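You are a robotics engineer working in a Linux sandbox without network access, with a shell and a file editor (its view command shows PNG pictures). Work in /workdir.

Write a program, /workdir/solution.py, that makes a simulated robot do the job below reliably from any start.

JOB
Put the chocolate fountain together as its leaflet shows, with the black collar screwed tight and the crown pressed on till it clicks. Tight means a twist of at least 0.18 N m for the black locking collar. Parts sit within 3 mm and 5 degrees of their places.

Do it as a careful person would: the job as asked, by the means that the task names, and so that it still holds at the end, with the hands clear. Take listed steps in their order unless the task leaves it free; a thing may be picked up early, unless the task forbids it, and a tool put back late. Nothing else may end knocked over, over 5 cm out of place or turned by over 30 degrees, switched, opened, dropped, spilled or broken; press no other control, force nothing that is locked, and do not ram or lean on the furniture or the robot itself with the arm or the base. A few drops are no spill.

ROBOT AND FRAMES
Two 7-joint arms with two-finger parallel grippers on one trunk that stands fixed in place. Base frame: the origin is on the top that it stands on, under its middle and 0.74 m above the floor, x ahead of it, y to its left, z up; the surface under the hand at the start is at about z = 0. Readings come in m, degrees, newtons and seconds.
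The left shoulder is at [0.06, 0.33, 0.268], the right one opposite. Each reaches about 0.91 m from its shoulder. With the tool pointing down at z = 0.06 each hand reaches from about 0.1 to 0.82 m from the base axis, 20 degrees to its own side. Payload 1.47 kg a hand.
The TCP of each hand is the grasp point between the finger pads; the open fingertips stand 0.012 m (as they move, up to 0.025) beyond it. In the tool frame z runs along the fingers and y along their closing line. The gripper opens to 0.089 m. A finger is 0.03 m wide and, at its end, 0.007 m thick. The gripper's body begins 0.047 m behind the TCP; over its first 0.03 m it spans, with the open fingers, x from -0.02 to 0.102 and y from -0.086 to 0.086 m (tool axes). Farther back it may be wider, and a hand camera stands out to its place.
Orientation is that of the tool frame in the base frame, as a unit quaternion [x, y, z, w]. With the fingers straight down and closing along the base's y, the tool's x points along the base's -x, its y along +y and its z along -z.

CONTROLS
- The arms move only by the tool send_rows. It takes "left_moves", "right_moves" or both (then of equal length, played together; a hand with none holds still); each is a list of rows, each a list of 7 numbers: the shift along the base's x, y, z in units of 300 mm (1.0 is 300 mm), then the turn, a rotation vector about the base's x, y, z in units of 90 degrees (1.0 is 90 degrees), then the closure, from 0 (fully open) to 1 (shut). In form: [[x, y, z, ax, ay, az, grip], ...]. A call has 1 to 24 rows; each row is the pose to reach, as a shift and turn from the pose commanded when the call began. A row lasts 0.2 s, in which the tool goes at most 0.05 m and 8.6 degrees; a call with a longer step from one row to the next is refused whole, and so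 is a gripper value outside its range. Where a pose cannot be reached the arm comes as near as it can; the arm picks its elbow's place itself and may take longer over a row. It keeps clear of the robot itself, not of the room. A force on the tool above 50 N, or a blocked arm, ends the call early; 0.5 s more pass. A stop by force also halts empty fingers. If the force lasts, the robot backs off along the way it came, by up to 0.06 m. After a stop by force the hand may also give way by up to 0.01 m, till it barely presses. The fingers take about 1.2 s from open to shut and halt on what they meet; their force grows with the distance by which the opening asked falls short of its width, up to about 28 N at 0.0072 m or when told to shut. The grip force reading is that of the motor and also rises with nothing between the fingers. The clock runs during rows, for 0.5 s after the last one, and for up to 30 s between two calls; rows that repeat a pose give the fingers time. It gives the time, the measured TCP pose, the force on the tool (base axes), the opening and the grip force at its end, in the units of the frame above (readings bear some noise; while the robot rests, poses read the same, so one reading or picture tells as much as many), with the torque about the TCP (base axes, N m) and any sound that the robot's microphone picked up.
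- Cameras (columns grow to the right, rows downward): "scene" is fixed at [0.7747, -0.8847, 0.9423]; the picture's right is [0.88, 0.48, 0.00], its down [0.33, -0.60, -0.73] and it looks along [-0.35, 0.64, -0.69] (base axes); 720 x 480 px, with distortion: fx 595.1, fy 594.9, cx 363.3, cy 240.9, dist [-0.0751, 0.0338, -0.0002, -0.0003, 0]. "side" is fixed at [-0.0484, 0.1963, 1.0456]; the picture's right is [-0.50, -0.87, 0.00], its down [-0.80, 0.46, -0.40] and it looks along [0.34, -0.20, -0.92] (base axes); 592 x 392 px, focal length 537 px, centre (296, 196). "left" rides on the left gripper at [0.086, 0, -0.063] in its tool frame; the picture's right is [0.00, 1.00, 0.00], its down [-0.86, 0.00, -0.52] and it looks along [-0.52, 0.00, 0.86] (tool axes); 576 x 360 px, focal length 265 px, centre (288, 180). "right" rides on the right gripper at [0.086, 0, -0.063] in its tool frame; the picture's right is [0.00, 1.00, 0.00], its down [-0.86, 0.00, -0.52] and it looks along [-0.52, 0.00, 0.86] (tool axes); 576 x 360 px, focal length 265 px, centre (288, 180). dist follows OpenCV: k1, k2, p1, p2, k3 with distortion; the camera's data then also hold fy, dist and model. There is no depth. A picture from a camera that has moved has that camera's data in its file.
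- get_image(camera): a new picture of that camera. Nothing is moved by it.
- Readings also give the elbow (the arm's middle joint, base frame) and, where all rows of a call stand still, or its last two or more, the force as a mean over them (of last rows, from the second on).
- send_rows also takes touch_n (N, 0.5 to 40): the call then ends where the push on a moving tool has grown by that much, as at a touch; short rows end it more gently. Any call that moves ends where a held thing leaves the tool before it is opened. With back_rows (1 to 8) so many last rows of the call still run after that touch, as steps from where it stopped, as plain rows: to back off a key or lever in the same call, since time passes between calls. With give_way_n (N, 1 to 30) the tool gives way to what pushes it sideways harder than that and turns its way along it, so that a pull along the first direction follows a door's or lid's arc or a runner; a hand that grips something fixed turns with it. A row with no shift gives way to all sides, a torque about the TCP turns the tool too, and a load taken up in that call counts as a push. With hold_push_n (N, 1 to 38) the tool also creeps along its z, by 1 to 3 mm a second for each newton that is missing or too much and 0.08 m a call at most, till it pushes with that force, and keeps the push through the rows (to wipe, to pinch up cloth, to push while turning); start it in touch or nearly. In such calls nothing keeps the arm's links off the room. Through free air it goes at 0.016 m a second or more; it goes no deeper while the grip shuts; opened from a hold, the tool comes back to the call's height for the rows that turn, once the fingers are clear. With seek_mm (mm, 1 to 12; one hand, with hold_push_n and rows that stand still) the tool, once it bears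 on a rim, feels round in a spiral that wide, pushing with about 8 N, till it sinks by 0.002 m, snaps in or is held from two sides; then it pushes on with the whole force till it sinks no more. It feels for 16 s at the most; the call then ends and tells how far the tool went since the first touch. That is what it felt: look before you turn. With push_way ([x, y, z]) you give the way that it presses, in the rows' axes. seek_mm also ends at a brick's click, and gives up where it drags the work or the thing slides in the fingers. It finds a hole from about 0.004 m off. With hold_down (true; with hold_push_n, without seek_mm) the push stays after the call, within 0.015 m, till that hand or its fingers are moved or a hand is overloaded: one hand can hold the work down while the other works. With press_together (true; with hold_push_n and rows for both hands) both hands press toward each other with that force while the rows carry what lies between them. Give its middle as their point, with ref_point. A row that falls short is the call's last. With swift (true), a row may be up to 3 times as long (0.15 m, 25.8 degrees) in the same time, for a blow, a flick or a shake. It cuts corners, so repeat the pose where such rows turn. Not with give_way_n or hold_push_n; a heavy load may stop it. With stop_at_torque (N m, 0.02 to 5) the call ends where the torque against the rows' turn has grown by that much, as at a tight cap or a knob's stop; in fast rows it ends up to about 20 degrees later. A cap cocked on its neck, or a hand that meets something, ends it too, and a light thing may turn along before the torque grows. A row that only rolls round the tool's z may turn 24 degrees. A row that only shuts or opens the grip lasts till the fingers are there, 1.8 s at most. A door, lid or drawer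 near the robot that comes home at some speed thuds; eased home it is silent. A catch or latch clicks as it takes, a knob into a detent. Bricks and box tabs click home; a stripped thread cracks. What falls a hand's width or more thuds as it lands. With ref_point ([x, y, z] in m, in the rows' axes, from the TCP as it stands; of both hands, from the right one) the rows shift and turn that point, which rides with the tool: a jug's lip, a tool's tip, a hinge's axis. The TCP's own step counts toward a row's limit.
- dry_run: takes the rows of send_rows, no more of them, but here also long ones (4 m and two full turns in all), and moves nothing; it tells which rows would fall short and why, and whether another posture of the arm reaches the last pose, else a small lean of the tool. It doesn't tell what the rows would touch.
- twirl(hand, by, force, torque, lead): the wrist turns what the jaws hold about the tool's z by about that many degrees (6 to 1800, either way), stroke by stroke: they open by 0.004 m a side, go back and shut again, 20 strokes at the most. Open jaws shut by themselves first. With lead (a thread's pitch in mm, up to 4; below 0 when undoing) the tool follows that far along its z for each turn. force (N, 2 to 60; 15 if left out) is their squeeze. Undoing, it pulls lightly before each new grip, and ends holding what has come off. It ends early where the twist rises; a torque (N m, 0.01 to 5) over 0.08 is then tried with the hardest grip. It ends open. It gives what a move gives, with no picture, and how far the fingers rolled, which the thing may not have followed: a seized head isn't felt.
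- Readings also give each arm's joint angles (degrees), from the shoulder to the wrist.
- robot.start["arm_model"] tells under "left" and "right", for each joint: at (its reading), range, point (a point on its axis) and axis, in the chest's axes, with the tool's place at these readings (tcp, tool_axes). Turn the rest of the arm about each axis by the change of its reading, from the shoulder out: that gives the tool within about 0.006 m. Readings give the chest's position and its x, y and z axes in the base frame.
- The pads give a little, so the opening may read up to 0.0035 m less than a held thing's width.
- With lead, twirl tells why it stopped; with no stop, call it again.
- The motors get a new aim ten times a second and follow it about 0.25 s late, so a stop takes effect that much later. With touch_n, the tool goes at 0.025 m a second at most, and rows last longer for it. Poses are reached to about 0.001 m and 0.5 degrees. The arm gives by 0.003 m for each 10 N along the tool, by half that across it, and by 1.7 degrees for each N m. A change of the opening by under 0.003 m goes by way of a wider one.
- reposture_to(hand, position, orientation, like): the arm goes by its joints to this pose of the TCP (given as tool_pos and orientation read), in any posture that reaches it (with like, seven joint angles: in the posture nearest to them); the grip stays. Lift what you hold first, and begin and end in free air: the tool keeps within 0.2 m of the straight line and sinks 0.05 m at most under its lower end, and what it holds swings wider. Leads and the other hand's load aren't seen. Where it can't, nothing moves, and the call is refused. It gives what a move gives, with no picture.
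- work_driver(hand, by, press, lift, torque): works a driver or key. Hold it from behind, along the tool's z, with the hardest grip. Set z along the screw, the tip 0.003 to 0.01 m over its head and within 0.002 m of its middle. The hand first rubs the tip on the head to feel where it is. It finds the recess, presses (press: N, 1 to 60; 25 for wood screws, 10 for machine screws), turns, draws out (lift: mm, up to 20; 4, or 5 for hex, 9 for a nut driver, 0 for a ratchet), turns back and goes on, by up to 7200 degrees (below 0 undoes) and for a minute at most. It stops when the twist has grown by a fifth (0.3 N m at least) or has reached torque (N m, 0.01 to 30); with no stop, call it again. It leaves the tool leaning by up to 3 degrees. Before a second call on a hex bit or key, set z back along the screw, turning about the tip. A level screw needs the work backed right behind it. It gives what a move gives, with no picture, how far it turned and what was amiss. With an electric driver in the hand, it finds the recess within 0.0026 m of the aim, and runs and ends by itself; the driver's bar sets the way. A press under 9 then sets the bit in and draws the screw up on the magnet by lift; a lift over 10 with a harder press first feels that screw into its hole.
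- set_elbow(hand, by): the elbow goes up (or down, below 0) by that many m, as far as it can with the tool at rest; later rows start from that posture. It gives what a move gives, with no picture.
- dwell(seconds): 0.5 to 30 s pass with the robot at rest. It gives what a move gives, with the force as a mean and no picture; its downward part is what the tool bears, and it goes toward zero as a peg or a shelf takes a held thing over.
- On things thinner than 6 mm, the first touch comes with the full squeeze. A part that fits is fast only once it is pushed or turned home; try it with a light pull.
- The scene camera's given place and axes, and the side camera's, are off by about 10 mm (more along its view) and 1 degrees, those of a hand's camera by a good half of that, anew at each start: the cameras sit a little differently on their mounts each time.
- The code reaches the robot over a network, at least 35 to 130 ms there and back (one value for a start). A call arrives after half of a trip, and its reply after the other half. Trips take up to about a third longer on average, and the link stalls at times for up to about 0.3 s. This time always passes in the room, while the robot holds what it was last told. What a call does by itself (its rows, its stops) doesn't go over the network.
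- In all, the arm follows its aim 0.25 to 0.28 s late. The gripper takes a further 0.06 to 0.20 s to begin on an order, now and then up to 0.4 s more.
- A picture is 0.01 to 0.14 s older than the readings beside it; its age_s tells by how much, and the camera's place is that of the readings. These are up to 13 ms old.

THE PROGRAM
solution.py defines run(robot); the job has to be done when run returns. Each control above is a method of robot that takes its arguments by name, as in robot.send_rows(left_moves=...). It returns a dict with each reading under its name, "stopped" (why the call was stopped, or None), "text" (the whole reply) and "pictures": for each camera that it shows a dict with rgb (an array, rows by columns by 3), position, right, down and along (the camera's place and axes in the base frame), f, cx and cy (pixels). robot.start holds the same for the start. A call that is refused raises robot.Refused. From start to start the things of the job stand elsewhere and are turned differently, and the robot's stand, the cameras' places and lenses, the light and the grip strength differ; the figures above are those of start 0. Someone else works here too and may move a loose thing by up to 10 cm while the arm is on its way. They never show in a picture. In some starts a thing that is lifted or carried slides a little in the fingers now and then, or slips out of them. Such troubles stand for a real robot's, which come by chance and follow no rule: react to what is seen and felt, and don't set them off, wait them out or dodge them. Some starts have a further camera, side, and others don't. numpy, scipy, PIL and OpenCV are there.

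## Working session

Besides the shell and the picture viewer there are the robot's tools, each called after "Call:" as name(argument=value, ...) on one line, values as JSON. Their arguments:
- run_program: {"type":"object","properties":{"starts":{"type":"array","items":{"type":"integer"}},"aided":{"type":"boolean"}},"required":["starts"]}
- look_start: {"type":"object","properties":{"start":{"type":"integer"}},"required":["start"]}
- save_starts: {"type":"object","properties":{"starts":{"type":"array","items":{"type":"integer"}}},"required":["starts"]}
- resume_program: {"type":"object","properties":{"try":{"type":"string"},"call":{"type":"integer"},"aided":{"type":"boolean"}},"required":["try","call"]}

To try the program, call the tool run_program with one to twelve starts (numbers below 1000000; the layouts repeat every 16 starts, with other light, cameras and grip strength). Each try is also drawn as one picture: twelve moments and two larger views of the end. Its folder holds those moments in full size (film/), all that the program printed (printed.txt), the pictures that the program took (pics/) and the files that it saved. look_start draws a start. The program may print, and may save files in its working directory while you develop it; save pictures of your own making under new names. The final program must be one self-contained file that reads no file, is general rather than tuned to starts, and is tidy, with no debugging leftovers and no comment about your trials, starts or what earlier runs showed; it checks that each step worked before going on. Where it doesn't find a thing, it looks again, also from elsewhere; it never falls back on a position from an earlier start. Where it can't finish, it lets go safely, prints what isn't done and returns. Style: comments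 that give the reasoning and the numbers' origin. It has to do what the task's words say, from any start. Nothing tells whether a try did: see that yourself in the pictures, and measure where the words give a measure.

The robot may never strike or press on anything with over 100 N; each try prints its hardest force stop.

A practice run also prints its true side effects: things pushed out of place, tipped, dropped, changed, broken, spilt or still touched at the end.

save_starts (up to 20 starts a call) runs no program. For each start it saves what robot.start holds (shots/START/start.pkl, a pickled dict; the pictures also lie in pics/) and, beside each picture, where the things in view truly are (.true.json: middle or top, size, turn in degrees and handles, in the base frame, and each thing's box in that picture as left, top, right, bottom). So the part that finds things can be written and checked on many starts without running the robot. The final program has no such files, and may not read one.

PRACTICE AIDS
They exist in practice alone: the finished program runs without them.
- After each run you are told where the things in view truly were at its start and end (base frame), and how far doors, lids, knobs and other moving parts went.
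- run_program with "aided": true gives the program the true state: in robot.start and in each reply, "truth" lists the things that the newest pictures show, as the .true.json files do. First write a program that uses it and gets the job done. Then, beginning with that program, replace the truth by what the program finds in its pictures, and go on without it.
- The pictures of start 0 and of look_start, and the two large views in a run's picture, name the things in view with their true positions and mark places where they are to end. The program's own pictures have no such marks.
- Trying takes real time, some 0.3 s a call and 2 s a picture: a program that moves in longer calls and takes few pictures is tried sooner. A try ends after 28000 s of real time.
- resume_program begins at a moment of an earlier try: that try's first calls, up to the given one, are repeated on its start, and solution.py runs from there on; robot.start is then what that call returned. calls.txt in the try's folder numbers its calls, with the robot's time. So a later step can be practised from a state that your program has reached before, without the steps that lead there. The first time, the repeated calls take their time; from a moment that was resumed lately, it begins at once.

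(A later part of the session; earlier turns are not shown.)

```bash
cd /workdir; cat src/h_job.py
```

```text
# ---------------------------------------------------------------------------------------- grips

# The tool's pose in the part's frame, the width between the pads, their opening beforehand, the hand as balls.
Grip = collections.namedtuple("Grip", "cost pose width opening load")


def make_grips(cost, pose, width):
    """A grip with 8 mm of room at each finger, and a dearer one with 4 mm for parts that lie close together."""
    return [Grip(cost + extra, pose, width, width + 2 * room, np.vstack([hand_balls(width + 2 * room), hand_balls(width)]))
            for extra, room in ((0, 0.008), (80, 0.004))]


def band_grips(radius, low, leans, cost=0.0):
    """Grips on a band of this radius (mm), with the pads' lowest corner at height low (mm).

    Leans are from the part's axis, with the camera uppermost; the first one is liked best.
    """
    grips = []
    for lean in leans:
        # The corner lies so far from the axis that the pad meets the band within 2 mm above it.
        slope = np.tan(np.radians(np.clip(lean, 1, 89)))
        aside = np.clip(2 / slope - 2 * slope, -min(13, radius - 4), 15)
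        axes, corner = tool_axes(0.0, -float(lean)), np.array([-0.015, 0, fingertip(radius / 500)])
        grips += make_grips(cost + abs(lean - leans[0]), Pose(np.array([aside, 0, low]) / 1000 - axes @ corner, axes), radius / 500)
    return grips


def rim_grips():
    """The basin is too wide for the fingers, so they pinch 22 mm of its wall, which slants by 31.5 degrees."""
    axes = rot_y(31.5) @ rot_z(90.0) @ rot_y(180.0)
    pose = Pose(np.array([0.085, 0, 0.0318]) + axes[:, 2] * (0.022 - fingertip(0.007)), axes)
    return [grip for way in (0.0, 180.0) for grip in make_grips(0, pose * Pose(R=rot_z(way)), 0.007)[:1]]


GRIPS = {
    "ring": band_grips(20.9, 1.5, (0, 15, 30)),
    "basin": rim_grips(),
    "collar": band_grips(17.6, 3, (0, 15, 30, 45)),
    "auger": band_grips(12, 88, (0, 30)) + band_grips(12, 70, (60, 90), 80),
    "tower": (band_grips(18.2, 86, (75, 60, 90)) + band_grips(20.8, 48, (75, 90), 15)
              + band_grips(15.6, 121, (0, 25, 50), 15) + band_grips(23.5, 6, (90,), 40)),
    # Tiers are held by their necks. The lower a tier's seat, the more the hand must lean to pass the tower.
    "large tier": band_grips(25.3, 20.5, (55, 65, 45)),
    "medium tier": band_grips(22.7, 19.5, (35, 20, 50)),
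    "small tier": band_grips(20.2, 17.5, (0, 20, 35, 50)),
    "crown": band_grips(26.9, 6, (0, 20, 40)),
}

# -------------------------------------------------------------------------------------- the job

# In the leaflet's order: how high each part's foot sits over the base's foot, as felt on lowering it.
SEATS = {"ring": 0.075, "basin": 0.081, "collar": 0.084, "auger": 0.100, "tower": 0.084,
         "large tier": 0.1135, "medium tier": 0.1525, "small tier": 0.190, "crown": 0.222}
# The collar first rests on its thread, 3 turns of 2 mm up; the crown on its catch.
LOOSE = {"collar": 0.006, "crown": 0.0}
PITCH = 0.002
LIFT = 0.035  # frees a part of its pedestal or peg, and of low neighbours
TIGHT = 0.25  # N m: the 0.18 that is asked for, and three times the reading's noise

# A place to put a part, how far over it the part arrives, and how far to the side of it it rises to that height.
Goal = collections.namedtuple("Goal", "pose rise aside")


class Job:
    def __init__(self, robot):
        # Until the board is found, it is taken to lie where it brings the leaflet and the fridge nearest.
        self.link, self.room = Link(robot), Room((0.325, -0.05))
        self.arms = {hand: Arm(self.link, hand, self.room) for hand in HANDS}
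        for hand, arm in self.arms.items():
            arm.other = self.arms[OTHER[hand]]
        self.scout = Scout(self.arms, self.room)
        self.mounted, self.stubs, self.grip = ["base"], [], None

    # ---------------------------------------------------------------------------------- places

    @property
    def guide(self):
        """The part that shows the fountain's axis best."""
        return [name for name in self.mounted if name in ("base", "basin", "tower")][-1]

    def seat(self, name):
        axis = self.room.parts[self.guide].to_world(SHAPES[self.guide].middle)
        return Pose([*axis[:2], BOARD_TOP + SEATS[name]])

    def seat_goal(self, name):
        """The part arrives 18 mm over the fountain's top, and rises to there 25 mm outside the basin."""
        pose = self.seat(name).moved(UP * LOOSE.get(name, 0))
        top = max(self.room.parts[other].p[2] + SHAPES[other].height for other in self.mounted)
        return Goal(pose, top + 0.018 - pose.p[2], SHAPES["basin"].radius + SHAPES[name].radius + 0.025)

    def is_placed(self, name):
        """Whether the part was last seen at its seat, or as high over it as it rests before it is fastened."""
        pose, middle = self.room.parts[name], SHAPES[name].middle
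        off = pose.to_world(middle) - self.seat(name).to_world(middle)
        return (np.hypot(*off[:2]) < 0.0028 and -0.0028 < off[2] < 0.0028 + LOOSE.get(name, 0)
                and angle_between(pose.axis, UP) < 4.5)

    def spare_goals(self, name):
        """Free places on the board to set a part down, the roomiest first; long parts are laid flat."""
        attitudes = attitudes_of(name, name == "auger")[::3]
        spots = ColourMap.area(self.room.board - BOARD_HALF, self.room.board + BOARD_HALF)[::8, ::8].reshape(-1, 3)
        found = []
        for attitude, spot in itertools.product(attitudes, spots):
            pose = attitude.moved(spot + UP * BOARD_TOP)
            points = pose.to_world(BULKS[name].cover[:, :3])
            if (self.room.floor(points) > 0).all():
                room = min(np.min(self.room.distances(points, [name])[1:]),
                           np.linalg.norm(points[:, None, :2] - self.stubs, axis=-1).min() - 0.025)
                found.append((min(room, 0.05) - 0.05 * np.linalg.norm(spot[:2] - self.room.board), room, pose))
        return [Goal(pose, 0.03, 0.0) for _, room, pose in sorted(found, key=lambda item: -item[0]) if room > 0.015]

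    # -------------------------------------------------------------------------------- planning

    def landings(self, arm, name, grip, goal):
        """The ways to hold the part over the goal: options, and free (costs, option numbers, postures); or None."""
        options = [Option(0, [tool.moved(UP * rise) for rise in np.linspace(0, goal.rise, 6)], grip.load)
                   for tool in around(goal.pose, grip.pose)]
        batches = list(arm.free_postures(options, [name], lambda q, _: 0))
        return (options, *(np.concatenate(column)[::5] for column in zip(*batches))) if batches else None

    def picks(self, arm, name, goal):
        """Yields (plan, option, grip) for picking the part up so that this arm can take it to the goal."""
        pose, options, owners, landings = self.room.parts[name], [], [], {}
        back = 0.06 if pose.p[2] < 0.15 else 0.1  # high on the fountain the fingers must also pass the tower
        for k, grip in enumerate(GRIPS[name]):
            own = [Option(grip.cost, [tool, tool.moved(-tool.axis * back / 2), tool.moved(-tool.axis * back)], grip.load)
                   for tool in around(pose, grip.pose)]
            own = [option for option in own if arm.hand_room(option, [name]) > 0]
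            if own:
                if grip.pose not in landings:
                    landings[grip.pose] = self.landings(arm, name, grip, goal)
                if landings[grip.pose]:
                    options, owners = options + own, owners + [k] * len(own)

        def effort(q, which):
            total, owner = 0.25 * joint_distance(q, arm.q), np.array(owners)[which]
            for k in set(owner):
                _, costs, _, ends = landings[GRIPS[name][k].pose]
                total[owner == k] += (costs + 0.7 * joint_distance(q[owner == k, None], ends)).min(1)
            return total

        for plan in itertools.islice(arm.plans(options, [name], effort), 12):
            option = options[plan.option]
            if arm.straight_way(plan.posture, [option.tools[0].moved(UP * LIFT)]) is not None:
                yield plan, option, GRIPS[name][owners[plan.option]]

    def best_pick(self, name, goal):
        """The cheaper of the two arms' best picks as (arm, plan, option, grip), or None."""
        found = [(arm, *pick) for arm in self.arms.values() for pick in itertools.islice(self.picks(arm, name, goal), 1)]
        return min(found, key=lambda pick: pick[1].cost, default=None)

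    def choose(self, name):
        """A goal and a pick for the part: straight to its seat, else to a place from where that can be done."""
        for arm in self.arms.values():
            arm.park()
        goal, pose = self.seat_goal(name), self.room.parts[name]
        pick = self.best_pick(name, goal)
        if pick:
            return goal, pick
        for spare in self.spare_goals(name)[:12]:
            self.room.parts[name] = spare.pose
            onward = self.best_pick(name, goal)
            self.room.parts[name] = pose
            pick = onward and self.best_pick(name, spare)
            if pick:
                return spare, pick
        self.scout.forget(name)
        raise Trouble("neither arm can take the %s from where it lies" % name)

    # -------------------------------------------------------------------------------- handling

    def reach_round(self, arm, name, plan, option, grip):
        """Bring the open fingers round a part, after a last look at it."""
        planned, middle = self.room.parts[name], SHAPES[name].middle
        arm.enter([plan])
        arm.set_gap(grip.opening)
        if not self.scout.confirm(name, self.scout.picture(arm)):
            self.scout.forget(name)
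            raise Trouble("the %s is not where it was" % name)
        pose = self.room.parts[name]
        shift = pose.to_world(middle) - planned.to_world(middle)
        tools = [tool.turned(swing(planned.axis, pose.axis), planned.to_world(middle)).moved(shift) for tool in option.tools]
        if (angle_between(planned.axis, pose.axis) > 15 or arm.straight_way(arm.q, tools[::-1]) is None
                or arm.hand_room(option._replace(tools=tools), [name]) < -0.001):
            raise Trouble("the %s lies otherwise than it seemed" % name)
        arm.go(tools[1])
        arm.move(tools[0], step=0.005, touch_n=5)
        if np.linalg.norm(arm.tool.p - tools[0].p) > 0.004:
            raise Trouble("the fingers met something at the %s" % name)

    def pick(self, arm, name, plan, option, grip):
        self.grip = grip
        self.reach_round(arm, name, plan, option, grip)
        arm.set_gap(0)
        # The pads give by up to 3.5 mm.
        if not -0.0045 < arm.gap - grip.width < 0.002:
            self.scout.forget(name)
            raise Trouble("the fingers closed to %.0f mm on the %s" % (1000 * arm.gap, name))
        arm.held, arm.in_hand = name, grip.pose.inverse()
        self.scout.forget(name)

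    def lift(self, arm):
        """Raise the held part straight up till it is clear of its surroundings, or as far as the arm can."""
        tools = [arm.tool.moved(UP * height) for height in (LIFT, 0.07, 0.11, 0.16)]
        tools = [tool for tool in tools if arm.straight_way(arm.q, [tool]) is not None] or tools[:1]
        arm.go(max(tools, key=lambda tool: min(arm.load_clearance(tool.p, tool.R, arm.load()).min(), 0.012)))

    def carry(self, arm, goal):
        """Take the held part to over the goal. It stays low till it is beside it, so that a slip does little harm."""
        landings = self.landings(arm, arm.held, self.grip._replace(pose=arm.in_hand.inverse()), goal)
        toward = ((arm.tool * arm.in_hand).to_world(SHAPES[arm.held].middle) - goal.pose.p) * [1, 1, 0]
        aside = toward * min(1, goal.aside / (np.linalg.norm(toward) + 1e-9))
        fall = UP * (goal.pose.p[2] + goal.rise - BOARD_TOP - 0.045)
        ways = []
        if landings:
            options, costs, numbers, ends = landings
            costs = costs + 0.7 * joint_distance(ends, arm.q)
            for k in np.argsort(costs)[:8]:
                over = options[numbers[k]].tools[-1]
                rising = arm.straight_way(ends[k], [over])
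                if rising is not None:
                    out = [over.moved(aside - fall * share) for share in (0, 0.5, 1) if np.linalg.norm(aside) > 0.09]
                    out, entry = arm.free_part(rising[-1], out)
                    plan = Plan(costs[k] + 0.3 * joint_distance(entry, arm.q) - 15 * len(out), len(ways), ends[k], entry)
                    ways.append((plan, out[:1] * (len(out) > 1) + [over] * bool(out)))
        for tool in ways[arm.enter(sorted((plan for plan, _ in ways), key=lambda plan: plan.cost)).option][1]:
            arm.go(tool)

    @staticmethod
    def tool_for(arm, pose):
        """The nearest tool pose that puts the held part at this pose."""
        part = arm.tool * arm.in_hand
        return Pose(pose.p, swing(part.axis, pose.axis) @ part.R) * arm.in_hand.inverse()

    def lower(self, arm, goal):
        """Lower the held part by feel; returns how far short of the goal it stopped."""
        self.scout.measure_held(arm)
        tool = self.tool_for(arm, goal.pose)
        arm.go(tool.moved(UP * (goal.rise - 0.008)))
        arm.move(tool.moved(-UP * 0.005), step=0.005, touch_n=4)
        return arm.tool.p[2] - tool.p[2]

    def insert(self, arm, name):
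        """Lower the part onto its seat; if it is caught on a rim, feel for the way down."""
        goal = self.seat_goal(name)
        for _ in range(3):
            short = self.lower(arm, goal)
            if short > 0.003:
                arm.rows([STILL] * 2, hold_push_n=8, seek_mm=5, push_way=[0, 0, -1])
                short = (arm.tool * arm.in_hand).p[2] - goal.pose.p[2]
                if short > 0.003:
                    arm.move(arm.tool.moved(-UP * (short + 0.005)), step=0.005, touch_n=4)
                    short = (arm.tool * arm.in_hand).p[2] - goal.pose.p[2]
            if short < 0.003:
                return
            arm.go(arm.tool.moved(UP * (goal.rise - short)))
        raise Trouble("the %s does not go down" % name)

    def release(self, arm, goal):
        """Let go, draw back, and look where the part has ended; in doubt, look from another side too."""
        name, arm.held = arm.held, None
        self.room.parts[name] = goal.pose
        arm.set_gap(self.grip.opening)
        arm.back_off()
        view = self.scout.picture(arm)
        self.scout.confirm(self.guide, view)
        if not self.scout.confirm(name, view) or (goal.aside and not self.is_placed(name)):
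            self.scout.inspect(name)

    def transfer(self, name):
        goal, (arm, *pick) = self.choose(name)
        self.pick(arm, name, *pick)
        self.lift(arm)
        self.carry(arm, goal)
        if goal.aside:
            self.insert(arm, name)
            if name == "crown":
                self.press(arm)
        else:
            self.lower(arm, goal)
        self.release(arm, goal)

    def press(self, arm):
        for _ in range(10):
            arm.rows([(-UP * 0.0015, np.zeros(3))] * 3)
            if self.link.clicks or arm.reading("wrist_force")[2] > 30:
                break

    def tighten(self):
        """Screw the collar down, and feel that it is tight."""
        for arm in self.arms.values():
            arm.park()
        grip, seat = band_grips(17.6, 4, (0,))[0], self.seat("collar")
        options = [Option(0, [tool, tool.moved(UP * 0.03), tool.moved(UP * 0.06)], grip.load)
                   for tool in around(self.room.parts["collar"], grip.pose)]
        # The last joint makes the strokes, so it should stand in the middle of its range.
        found = [(arm, plan) for arm in self.arms.values() for plan in itertools.islice(
            arm.plans(options, ["collar"], lambda q, _: 0.3 * joint_distance(q, arm.q) + np.abs(q[:, 6])), 1)]
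        if not found:
            raise Trouble("neither arm reaches the collar")
        arm, plan = min(found, key=lambda item: item[1].cost)
        self.grip = grip
        self.reach_round(arm, "collar", plan, options[plan.option], grip)
        for _ in range(4):
            arm.go(Pose([*self.room.parts["collar"].to_world(SHAPES["collar"].middle)[:2], max(arm.tool.p[2], (seat * grip.pose).p[2] + PITCH)],
                        swing(arm.tool.axis, -UP) @ arm.tool.R))
            if self.link.call("twirl", hand=arm.hand, by=720, force=15, torque=TIGHT, lead=1000 * PITCH)["stopped"]:
                break
        arm.set_gap(0)
        twist = 0.0
        for _ in range(8):
            arm.rows([(np.zeros(3), arm.tool.axis * np.radians(1.5))] * 4)
            twist = -arm.reading("wrist_torque") @ arm.tool.axis
            if twist > TIGHT:
                break
        arm.set_gap(grip.opening)
        arm.back_off()
        view = self.scout.picture(arm)
        self.scout.confirm(self.guide, view)
        self.scout.seen["collar"] = []
        if not self.scout.confirm("collar", view) or self.room.parts["collar"].p[2] > seat.p[2] + 0.0028 or twist < 0.21:
            raise Trouble("the collar is not tight (%.2f N m)" % twist)

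    def recover(self):
        """After a mishap: set down what is still held, and get the open hands clear."""
        for arm in self.arms.values():
            if arm.held:
                arm.rows([STILL] * 3)
            if arm.held and arm.gap < self.grip.width - 0.006:
                self.scout.forget(arm.held, (arm.tool * arm.in_hand).p)
                arm.held = None
            if arm.held:
                goal = self.spare_goals(arm.held)[0]
                self.carry(arm, goal)
                self.lower(arm, goal)
                self.release(arm, goal)
            if arm.closure == 1:
                arm.set_gap(self.grip.opening)
            if arm.load_clearance(arm.tool.p, arm.tool.R, arm.load()).min() < 0.015:
                arm.back_off()

    def mount(self, name):
        """Bring one part to its seat and fasten it, starting afresh after each mishap."""
        for _ in range(8):
            try:
                if name not in self.room.parts:
                    self.scout.find(name, self.seat(name))
                if not self.is_placed(name):
                    self.transfer(name)
                if name in self.room.parts and self.is_placed(name):
                    if name == "collar":
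                        self.tighten()
                    self.mounted.append(name)
                    return
            except Trouble as trouble:
                print("While fitting the %s: %s." % (name, trouble))
                self.recover()
        raise Trouble("the %s could not be fitted" % name)

    def assemble(self):
        self.scout.survey()
        # The ring's pedestal and the auger's peg stay on the board.
        self.stubs = np.array([self.room.parts[name].p[:2] for name in ("base", "ring", "auger") if name in self.room.parts])
        for name in SEATS:
            self.mount(name)
        for arm in self.arms.values():
            arm.park()


def run(robot):
    job = Job(robot)
    try:
        job.assemble()
    except Trouble as trouble:
        print("Not done, as %s: %s." % (trouble, ", ".join(name for name in SEATS if name not in job.mounted)))
```

```bash
cd /workdir; cat src/a_head.py src/b_arm.py src/c_shape.py
```

```text
"""Assemble the chocolate fountain as its leaflet shows.

Order: sealing ring, basin, locking collar (screwed tight), auger, tower, large, medium and small
tier, crown (pressed till it clicks). All of them are round and go down one axis with about 0.6 mm
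of play, so each is handled alike: find it by its outline, grip it, measure it in the fingers,
lower it by feel, and look that it sits. Lengths are in m and angles in degrees unless noted.
"""
import collections
import contextlib
import functools
import itertools
import time

import cv2
import numpy as np
from scipy import ndimage
from scipy.spatial.transform import Rotation

UP = np.array([0.0, 0.0, 1.0])
HANDS = ("right", "left")
OTHER = {"right": "left", "left": "right"}


class Trouble(Exception):
    """A step did not go as planned."""


class Refusal(Trouble):
    """The robot would not make a move."""


# ---------------------------------------------------------------------------------- geometry

def unit(v):
    return np.asarray(v, float) / np.linalg.norm(v, axis=-1, keepdims=True)


def turn(vector):
    """Rotation matrix of a rotation vector given in radians."""
    return Rotation.from_rotvec(vector).as_matrix()


def rot_z(angle):
    c, s = np.cos(np.radians(angle)), np.sin(np.radians(angle))
    o = np.zeros_like(c)
    return np.stack([c, -s, o, s, c, o, o, o, o + 1], -1).reshape(np.shape(angle) + (3, 3))


def rot_y(angle):
    c, s = np.cos(np.radians(angle)), np.sin(np.radians(angle))
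    o = np.zeros_like(c)
    return np.stack([c, o, s, o, o + 1, o, -s, o, c], -1).reshape(np.shape(angle) + (3, 3))


def angle_between(a, b):
    return np.degrees(np.arctan2(np.linalg.norm(np.cross(a, b)), np.dot(a, b)))


def swing(a, b):
    """The smallest rotation that takes direction a to direction b."""
    normal = np.cross(a, b)
    if np.linalg.norm(normal) < 1e-9:
        normal = np.cross(a, [0.6, 0.8, 0.0])
    return turn(unit(normal) * np.radians(angle_between(a, b)))


class Pose:
    """A place p and axes R (as columns). A part's pose has p at its foot and z along its axis."""

    def __init__(self, p=(0, 0, 0), R=np.eye(3)):
        self.p, self.R = np.array(p, float), np.array(R, float)

    def __mul__(self, other):
        return Pose(self.p + self.R @ other.p, self.R @ other.R)

    def inverse(self):
        return Pose(-self.p @ self.R, self.R.T)

    def to_world(self, points):
        return np.asarray(points) @ self.R.T + self.p

    def to_local(self, points):
        return (np.asarray(points) - self.p) @ self.R

    def moved(self, shift):
        return Pose(self.p + shift, self.R)

    def turned(self, rotation, about):
        return Pose(about + rotation @ (self.p - about), rotation @ self.R)

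    @property
    def axis(self):
        return self.R[:, 2]


def around(part, tool):
    """A tool pose given in a round part's frame, turned about its axis in steps of 15 degrees."""
    return [part * Pose(R=rot_z(float(way))) * tool for way in range(0, 360, 15)]


def tool_axes(heading, lean=0.0):
    """Fingers down with the camera looking toward heading; lean swings the fingers that way too."""
    return rot_z(heading) @ rot_y(180.0 - lean)


# ------------------------------------------------------------------------------------- the arms
# The right arm as robot.start["arm_model"] gives it, turned back to all joints at zero: its axes
# run z, y, z, y, z, y, z. The left arm is its mirror image.

SHOULDER = np.array([0.06, -0.33, 0.268])
UPPER_ARM = np.array([0.0525, 0.0, 0.293])
FOREARM = np.array([-0.0775, 0.0, 0.3425])
WRIST = np.array([-0.076, 0.0, 0.2468])
MIRROR = {"right": np.array([1.0, 1.0, 1.0]), "left": np.array([1.0, -1.0, 1.0])}
TOOL_AT_ZERO = np.diag([-1.0, -1.0, 1.0])
# Plans keep to elbow-up postures well inside the joints' ranges. There the arm cannot meet itself,
# so the robot has no reason to swap a planned posture for another one far away.
JOINT_LOW = np.array([-70.0, -70, -100, 30, -125, -70, -167])
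JOINT_HIGH = np.array([150.0, 95, 100, 158, 125, 150, 167])

# The links' shells as capsules (from, to, radius; mm in each link's frame), as pictures show them.
LINK_SHELLS = (
    [((0, 0, 0), (0, 30, 0), 50)],
    [((0, 85, 0), (0, 80, 130), 46), ((0, 40, 140), (0, 0, 150), 47), ((0, 0, 190), (0, 0, 190), 47)],
    [((15, 0, 230), (52, 15, 293), 48), ((52, -20, 293), (52, -20, 293), 47)],
    [((0, -78, 0), (-77, -75, 107), 45), ((-77, -35, 112), (-77, 0, 117), 45),
     ((-77, 0, 150), (-77, 0, 177), 44)],
    [((0, 0, -130), (0, -10, -115), 44), ((0, -45, -85), (0, -62, -35), 33), ((0, -55, 0), (0, -20, 0), 42)],
    [((0, 10, 0), (-76, 0, 0), 48), ((-76, 0, 35), (-76, 0, 90), 48)],
)
# The gripper's body, the box on its back, and the camera on its stalk (mm, tool frame).
HAND_SHELLS = [((0, -28, -69), (0, 28, -69), 26), ((0, -22, -95), (0, 22, -95), 33),
               ((0, -10, -130), (0, 10, -130), 41), ((-45, 0, -92), (-45, 0, -108), 21),
               ((45, 0, -117), (80, 0, -92), 9), ((94, 0, -83), (94, 0, -83), 21)]
FULL_GAP = 0.089
FINGER_HALF_WIDTH = 0.016
CAMERA_MOUNT = Pose((0.086, 0.0, -0.063), rot_y(-31.15) @ rot_z(90.0))


def balls(capsules):
    """Rows (x, y, z, radius) in m of balls strung along capsules given in mm."""
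    rows = [[*centre, radius] for a, b, radius in capsules
            for centre in np.linspace(a, b, int(np.ceil(np.linalg.norm(np.subtract(a, b)) / radius)) + 1)]
    return np.array(rows) / 1000


LINK_BALLS = [balls(shells) for shells in LINK_SHELLS]
LINK_OF_BALL = np.concatenate([[i] * len(b) for i, b in enumerate(LINK_BALLS)])
LINK_RADII = np.concatenate(LINK_BALLS)[:, 3]


def fingertip(gap):
    """How far the fingertips stand beyond the TCP: they swing on links of 55 mm, 12 mm when open."""
    sideways = 0.0355 - (FULL_GAP - gap) / 2
    return 0.012 + np.sqrt(0.055 ** 2 - sideways ** 2) - 0.042


@functools.lru_cache(maxsize=64)
def hand_balls(gap):
    """The gripper as balls in the tool frame, with the fingers this far apart."""
    tip, inner = 1000 * fingertip(gap), 500 * gap
    knuckle = (52 + 0.38 * 1000 * gap - 5, -38 - 0.3 * 1000 * gap)
    capsules = list(HAND_SHELLS)
    for side in (1, -1):
        for back, thick in ((3.5, 3.5), (9, 3.5), (17, 6), (27, 6), (37, 6)):
            y, x = side * (inner + thick), 16 - thick
            capsules.append(((-x, y, tip - back), (x, y, tip - back), thick))
        capsules.append(((0, side * (inner + 12), tip - 48), (0, side * knuckle[0], knuckle[1]), 12))
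    return balls(capsules)


def link_frames(q):
    """Axes and origins of the right arm's seven links for joint angles q (any leading shape)."""
    q = np.asarray(q, float)
    axes = [rot_z(q[..., 0])]
    for j in range(1, 7):
        axes.append(axes[-1] @ (rot_y if j % 2 else rot_z)(q[..., j]))
    shoulder = np.broadcast_to(SHOULDER, q.shape[:-1] + (3,))
    elbow = shoulder + axes[2] @ UPPER_ARM
    wrist = elbow + axes[3] @ FOREARM
    return axes, [shoulder, shoulder, shoulder, elbow, wrist, wrist, wrist + axes[5] @ WRIST]


def mirrored(hand, p, R):
    m = MIRROR[hand]
    return p * m, R * m * m[:, None]


def forward(hand, q):
    """Place and axes of the tool."""
    axes, origins = link_frames(q)
    return mirrored(hand, origins[6], axes[6] @ TOOL_AT_ZERO)


def arm_centres(hand, q):
    axes, origins = link_frames(q)
    return np.concatenate([origins[i][..., None, :] + b[:, :3] @ np.swapaxes(axes[i], -1, -2)
                           for i, b in enumerate(LINK_BALLS)], -2) * MIRROR[hand]


def joint_distance(a, b):
    """How far apart postures are, in degrees; the wrist's joints swing less and so count less."""
    return np.linalg.norm((a - b) * [1, 1, 1, 1, 0.7, 0.7, 0.4], axis=-1)


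def postures(hand, tools):
    """Joint angles that put the tool at these poses, and which pose each set belongs to.

    There is a set for every 4 degrees of the last joint. That joint fixes the wrist point, whose
    distance from the shoulder fixes the elbow, and the forearm must stand square to the wrist's hinge.
    """
    which, q7 = (v.ravel() for v in np.meshgrid(np.arange(len(tools)), np.arange(-164.0, 165.0, 4.0)))
    p, R = mirrored(hand, np.array([t.p for t in tools])[which], np.array([t.R for t in tools])[which])
    R6 = R @ TOOL_AT_ZERO @ rot_z(-q7)
    reach, hinge = p - R6 @ WRIST - SHOULDER, R6[:, :, 1]
    a, b = np.linalg.norm(UPPER_ARM), np.linalg.norm(FOREARM)
    found = []
    with np.errstate(invalid="ignore", divide="ignore"):
        bend = np.arccos(((reach ** 2).sum(1) - a * a - b * b) / (2 * a * b))
        q4 = np.degrees(bend + np.arctan2(UPPER_ARM[0], UPPER_ARM[2]) - np.arctan2(FOREARM[0], FOREARM[2]))
        in_forearm = rot_y(-q4) @ UPPER_ARM + FOREARM
        flat = reach - (reach * hinge).sum(1, keepdims=True) * hinge
        cosine = in_forearm[:, 2:] / np.linalg.norm(flat, axis=1, keepdims=True)
        for elbow_side in (1, -1):
            z = cosine * unit(flat) + elbow_side * np.sqrt(1 - cosine ** 2) * np.cross(hinge, unit(flat))
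            x = (reach - in_forearm[:, 2:] * z) / in_forearm[:, :1]
            R4 = np.stack([x, np.cross(z, x), z], -1)
            R3, rest = R4 @ rot_y(-q4), np.swapaxes(R4, 1, 2) @ R6
            for s in (1, -1):
                q1, q2, q3, q5, q6 = np.degrees([
                    np.arctan2(s * R3[:, 1, 2], s * R3[:, 0, 2]), s * np.arccos(R3[:, 2, 2]),
                    np.arctan2(s * R3[:, 2, 1], -s * R3[:, 2, 0]),
                    np.arctan2(-rest[:, 0, 1], rest[:, 1, 1]), np.arctan2(-rest[:, 2, 0], rest[:, 2, 2])])
                found.append(np.stack([q1, q2, q3, q4, q5, q6, q7], 1))
        found = np.concatenate(found)
        within = ((found > JOINT_LOW) & (found < JOINT_HIGH)).all(1)
    return found[within], np.tile(which, 4)[within]


def follow(hand, q, tool):
    """The postures on a straight way to this pose with the least joint motion, as rows are played.

    None if the way leaves the joints' ranges or crosses a singular posture.
    """
    p, R = mirrored(hand, tool.p, tool.R)
    p0, R0 = forward("right", q)
    twist = Rotation.from_matrix(R @ R0.T).as_rotvec()
    steps = int(max(np.linalg.norm(p - p0) / 0.012, np.linalg.norm(twist) / 0.08)) + 1
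    way = [np.array(q, float)]
    for share in np.arange(1, steps + 1) / steps:
        q, aim = way[-1], turn(twist * share) @ R0
        for _ in range(2):
            axes, origins = link_frames(q)
            hinges = np.array([axes[j][:, 1 if j % 2 else 2] for j in range(7)])
            jacobian = np.hstack([np.cross(hinges, origins[6] - np.array(origins)), hinges]).T
            miss = np.r_[p0 + (p - p0) * share - origins[6],
                         Rotation.from_matrix(aim @ (axes[6] @ TOOL_AT_ZERO).T).as_rotvec()]
            q = q + np.degrees(np.linalg.pinv(jacobian) @ miss)
        if np.abs(q - way[-1]).max() > 14 or (q < JOINT_LOW - 5).any() or (q > JOINT_HIGH + 3).any():
            return None
        way.append(q)
    return np.array(way)


# ------------------------------------------------------------------------------------ the parts

class Shape:
    """A round part, given by its section: corners (radius, height, trust) in mm, anticlockwise.

    Trust is how sharply the edge at that corner, and the flank after it, show in pictures.
    """
    CELL, PAD = 0.00025, 0.02

    def __init__(self, colour, corners):
        corners = np.array(corners, float)
        self.colour, self.section, self.trust = colour, corners[:, :2] / 1000, corners[:, 2]
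        self.radius, self.height = self.section.max(0)
        self.flanks = np.roll(self.section, -1, 0) - self.section
        self.normals = unit(self.flanks[:, ::-1] * [1, -1])
        size = np.int32((np.array([self.height + self.PAD, self.radius]) + self.PAD) / self.CELL)
        solid = cv2.fillPoly(np.zeros(size, np.uint8),
                             [np.int32(np.round((self.section + [0, self.PAD]) / self.CELL))], 1)
        self.depth = (ndimage.distance_transform_edt(solid == 0)
                      - ndimage.distance_transform_edt(solid)) * self.CELL
        self.middle = UP * self.height / 2
        self.cover, self.body = self.balls(), self.inner_points(60)

    def distance(self, points):
        """Signed distance from the part's surface, for points in its frame."""
        r = np.hypot(points[..., 0], points[..., 1]) / self.CELL
        z = (points[..., 2] + self.PAD) / self.CELL
        column, row = np.minimum(r, self.depth.shape[1] - 1), np.clip(z, 0, self.depth.shape[0] - 1)
        near = self.depth[np.int32(row + 0.49), np.int32(column + 0.49)]
        beyond = np.hypot(r - column, z - row) * self.CELL
        return np.where(beyond > 0, np.hypot(beyond + self.PAD, np.sqrt(np.abs(near ** 2 - self.PAD ** 2))), near)

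    def hides(self, points, eye):
        """Which points (in the part's frame) its body hides from the eye."""
        ways = unit(eye - points)
        nearest = ((self.middle - points) * ways).sum(1)
        span = np.hypot(self.radius, self.height / 2)
        hidden = np.linalg.norm(points + nearest[:, None] * ways - self.middle, axis=1) < span
        first = np.maximum(nearest[hidden] - span, 0.001)
        last = np.clip(nearest[hidden] + span, first, np.linalg.norm(eye - points[hidden], axis=1))
        along = np.linspace(first, last, int(span / 0.001) + 10, axis=1)[..., None]
        hidden[hidden] = self.distance(points[hidden, None] + along * ways[hidden, None]).min(1) < -0.0006
        return hidden

    def edges(self, eye, spacing):
        """Points, tangents and trust of the sharp rims and the outline that the eye sees."""
        found = []
        bearing, away = np.arctan2(eye[1], eye[0]), np.hypot(eye[0], eye[1]) + 1e-9
        for i in np.flatnonzero(self.trust):
            (r, z), before, normal, flank = self.section[i], self.normals[i - 1], self.normals[i], self.flanks[i]
            if r > 0 and before[0] * normal[1] - before[1] * normal[0] > 0:
                phi = np.linspace(0, 2 * np.pi, int(2 * np.pi * r / spacing) + 6, endpoint=False)
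                sight = np.stack([away * np.cos(phi - bearing) - r, np.full_like(phi, eye[2] - z)], 1)
                facing = (sight @ before > 0).astype(int) + (sight @ normal > 0)
                phi = phi[(facing == 1) | ((facing == 2) & (before @ normal < 0.5))]
                c, s = np.cos(phi), np.sin(phi)
                found.append(np.stack([r * c, r * s, z + 0 * c, -s, c, 0 * c, i + 0 * c], 1))
            grazing = normal[0] * r - normal[1] * (eye[2] - z)
            if r > 0 and normal[0] > 0 and abs(grazing) < normal[0] * away:
                count = int(np.linalg.norm(flank) / spacing) + 1
                rz = self.section[i] + (np.arange(count)[:, None] + 0.5) / count * flank
                for phi in bearing + np.array([1, -1]) * np.arccos(grazing / (normal[0] * away)):
                    spread = np.array([[np.cos(phi), np.sin(phi), 0], UP])
                    found.append(np.hstack([rz @ spread, np.tile([*unit(flank) @ spread, i], (count, 1))]))
        found = np.concatenate(found)
        found = found[~self.hides(found[:, :3], eye)]
        self.last_index = found[:, 6].astype(int)
        return found[:, :3], found[:, 3:6], self.trust[found[:, 6].astype(int)]

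    def balls(self):
        """Balls (x, y, z, radius) that cover the part, to carry it clear of other things."""
        rows = []
        for (r, z), flank in zip(self.section, self.flanks):
            for share in np.arange(0, 1, 0.02 / np.linalg.norm(flank)):
                r1, z1 = np.array([r, z]) + share * flank
                phi = np.linspace(0, 2 * np.pi, int(r1 / 0.004) + 1, endpoint=False)
                rows += [(r1 * np.cos(a), r1 * np.sin(a), z1, 0.003) for a in phi]
        rows = np.array(rows)
        return rows[np.unique(np.round(rows[:, :3] / 0.018), axis=0, return_index=True)[1]]

    def inner_points(self, count):
        """Points spread evenly through the part's material: from any side they show its colour."""
        row, column = np.nonzero(self.depth < -0.0008)
        share = np.cumsum(column + 1.0) / np.sum(column + 1.0)
        chosen = np.searchsorted(share, (np.arange(count) + 0.5) / count)
        r, phi = column[chosen] * self.CELL, 2.4 * np.arange(count)  # 2.4 radians: the golden angle
        return np.stack([r * np.cos(phi), r * np.sin(phi), row[chosen] * self.CELL - self.PAD], 1)

    def resting(self, tilt, heading):
        """Its pose when it rests on z = 0, tilted toward this heading, with its middle over the origin."""
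        R = rot_z(float(heading)) @ rot_y(float(tilt))
        lowest = (self.section[:, 1] * R[2, 2] - self.section[:, 0] * abs(R[2, 0])).min()
        return Pose(-(R @ self.middle) * [1, 1, 0] - UP * lowest, R)


def tier(skirt, bore, height):
    """A dome with a neck of 12 mm on top, whose wall is 3.9 mm thick."""
    neck, rise = bore + 3.9, height - 12
    dome = [(neck + (skirt - neck) * r, rise * z) for r, z in ((1, 0), (0.93, 0.32), (0.71, 0.66), (0.35, 0.92))]
    return Shape("steel", [(*corner, 0.3) for corner in dome]
                 + [(neck, rise, 0.5), (neck, height, 0.7), (bore, height, 1), (bore, rise - 2, 0)]
                 + [(r - 2.5, max(z - 2, 0), 0) for r, z in dome[::-1]])


# The sections were measured in close pictures of the parts, to about 0.3 mm.
SHAPES = {
    "base": Shape("brown", [(0, 4, 0), (70, 4, 0), (70, 9, 0.3), (70, 58, 0.5), (68.3, 64, 0.5), (62, 68, 0.5),
                            (30, 75, 0.2), (11.1, 75, 1), (11.1, 98, 0.5), (9.5, 99, 0), (3.7, 99, 1),
                            (3.7, 119, 0.5), (0, 119, 0)]),
    "ring": Shape("red", [(11.7, 0, 0.5), (20.9, 0, 1), (20.9, 6, 1), (11.7, 6, 0.5)]),
    "basin": Shape("steel", [(11.6, 0, 0.3), (55, 0, 0), (72, 9, 0), (82, 22, 0), (85, 30, 0), (88.1, 31, 0.7),
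                             (88.1, 32.6, 1), (83.6, 32.6, 0.5), (79, 23, 0), (69, 11, 0), (53, 3, 0), (11.6, 3, 1)]),
    "collar": Shape("black", [(11.5, 0, 0.3), (17.6, 0, 1), (17.6, 15, 1), (11.5, 15, 0.5)]),
    "auger": Shape("cream", [(0, 0, 0), (12, 0, 1), (12, 21, 0.7), (4.8, 21, 0.7), (4.8, 128, 1), (0, 128, 0)]),
    "tower": Shape("steel", [(19, 0, 0.7), (23.5, 0, 1), (23.5, 44, 0.5), (20.8, 44, 1), (20.8, 83, 0.5),
                             (18.2, 83, 1), (18.2, 119, 0.5), (15.6, 119, 1), (15.6, 150, 1), (13, 150, 1),
                             (13, 22, 0), (19, 18, 0)]),
    "large tier": tier(63, 21.4, 31),
    "medium tier": tier(51.5, 18.8, 30),
    "small tier": tier(39.5, 16.3, 28),
    "crown": Shape("dark", [(16.3, 0, 0.3), (20.3, 0, 0.7), (20.3, 12, 0.7), (26.9, 24, 1), (24.5, 24, 0),
                            (20.5, 15, 0), (16.3, 15, 0.3)]),
}
# What the arms keep clear of: the auger with its flights, and the base with its knob on any side.
BULKS = dict(SHAPES, auger=Shape("cream", [(0, 0, 0), (12, 0, 0), (12, 128, 0), (0, 128, 0)]),
             base=Shape("brown", [(0, 0, 0), (82, 0, 0), (82, 48, 0), (70, 50, 0), (68, 64, 0), (30, 74.5, 0),
                                  (11, 74.5, 0), (11, 99, 0), (4, 99, 0), (4, 119, 0), (0, 119, 0)]))
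```

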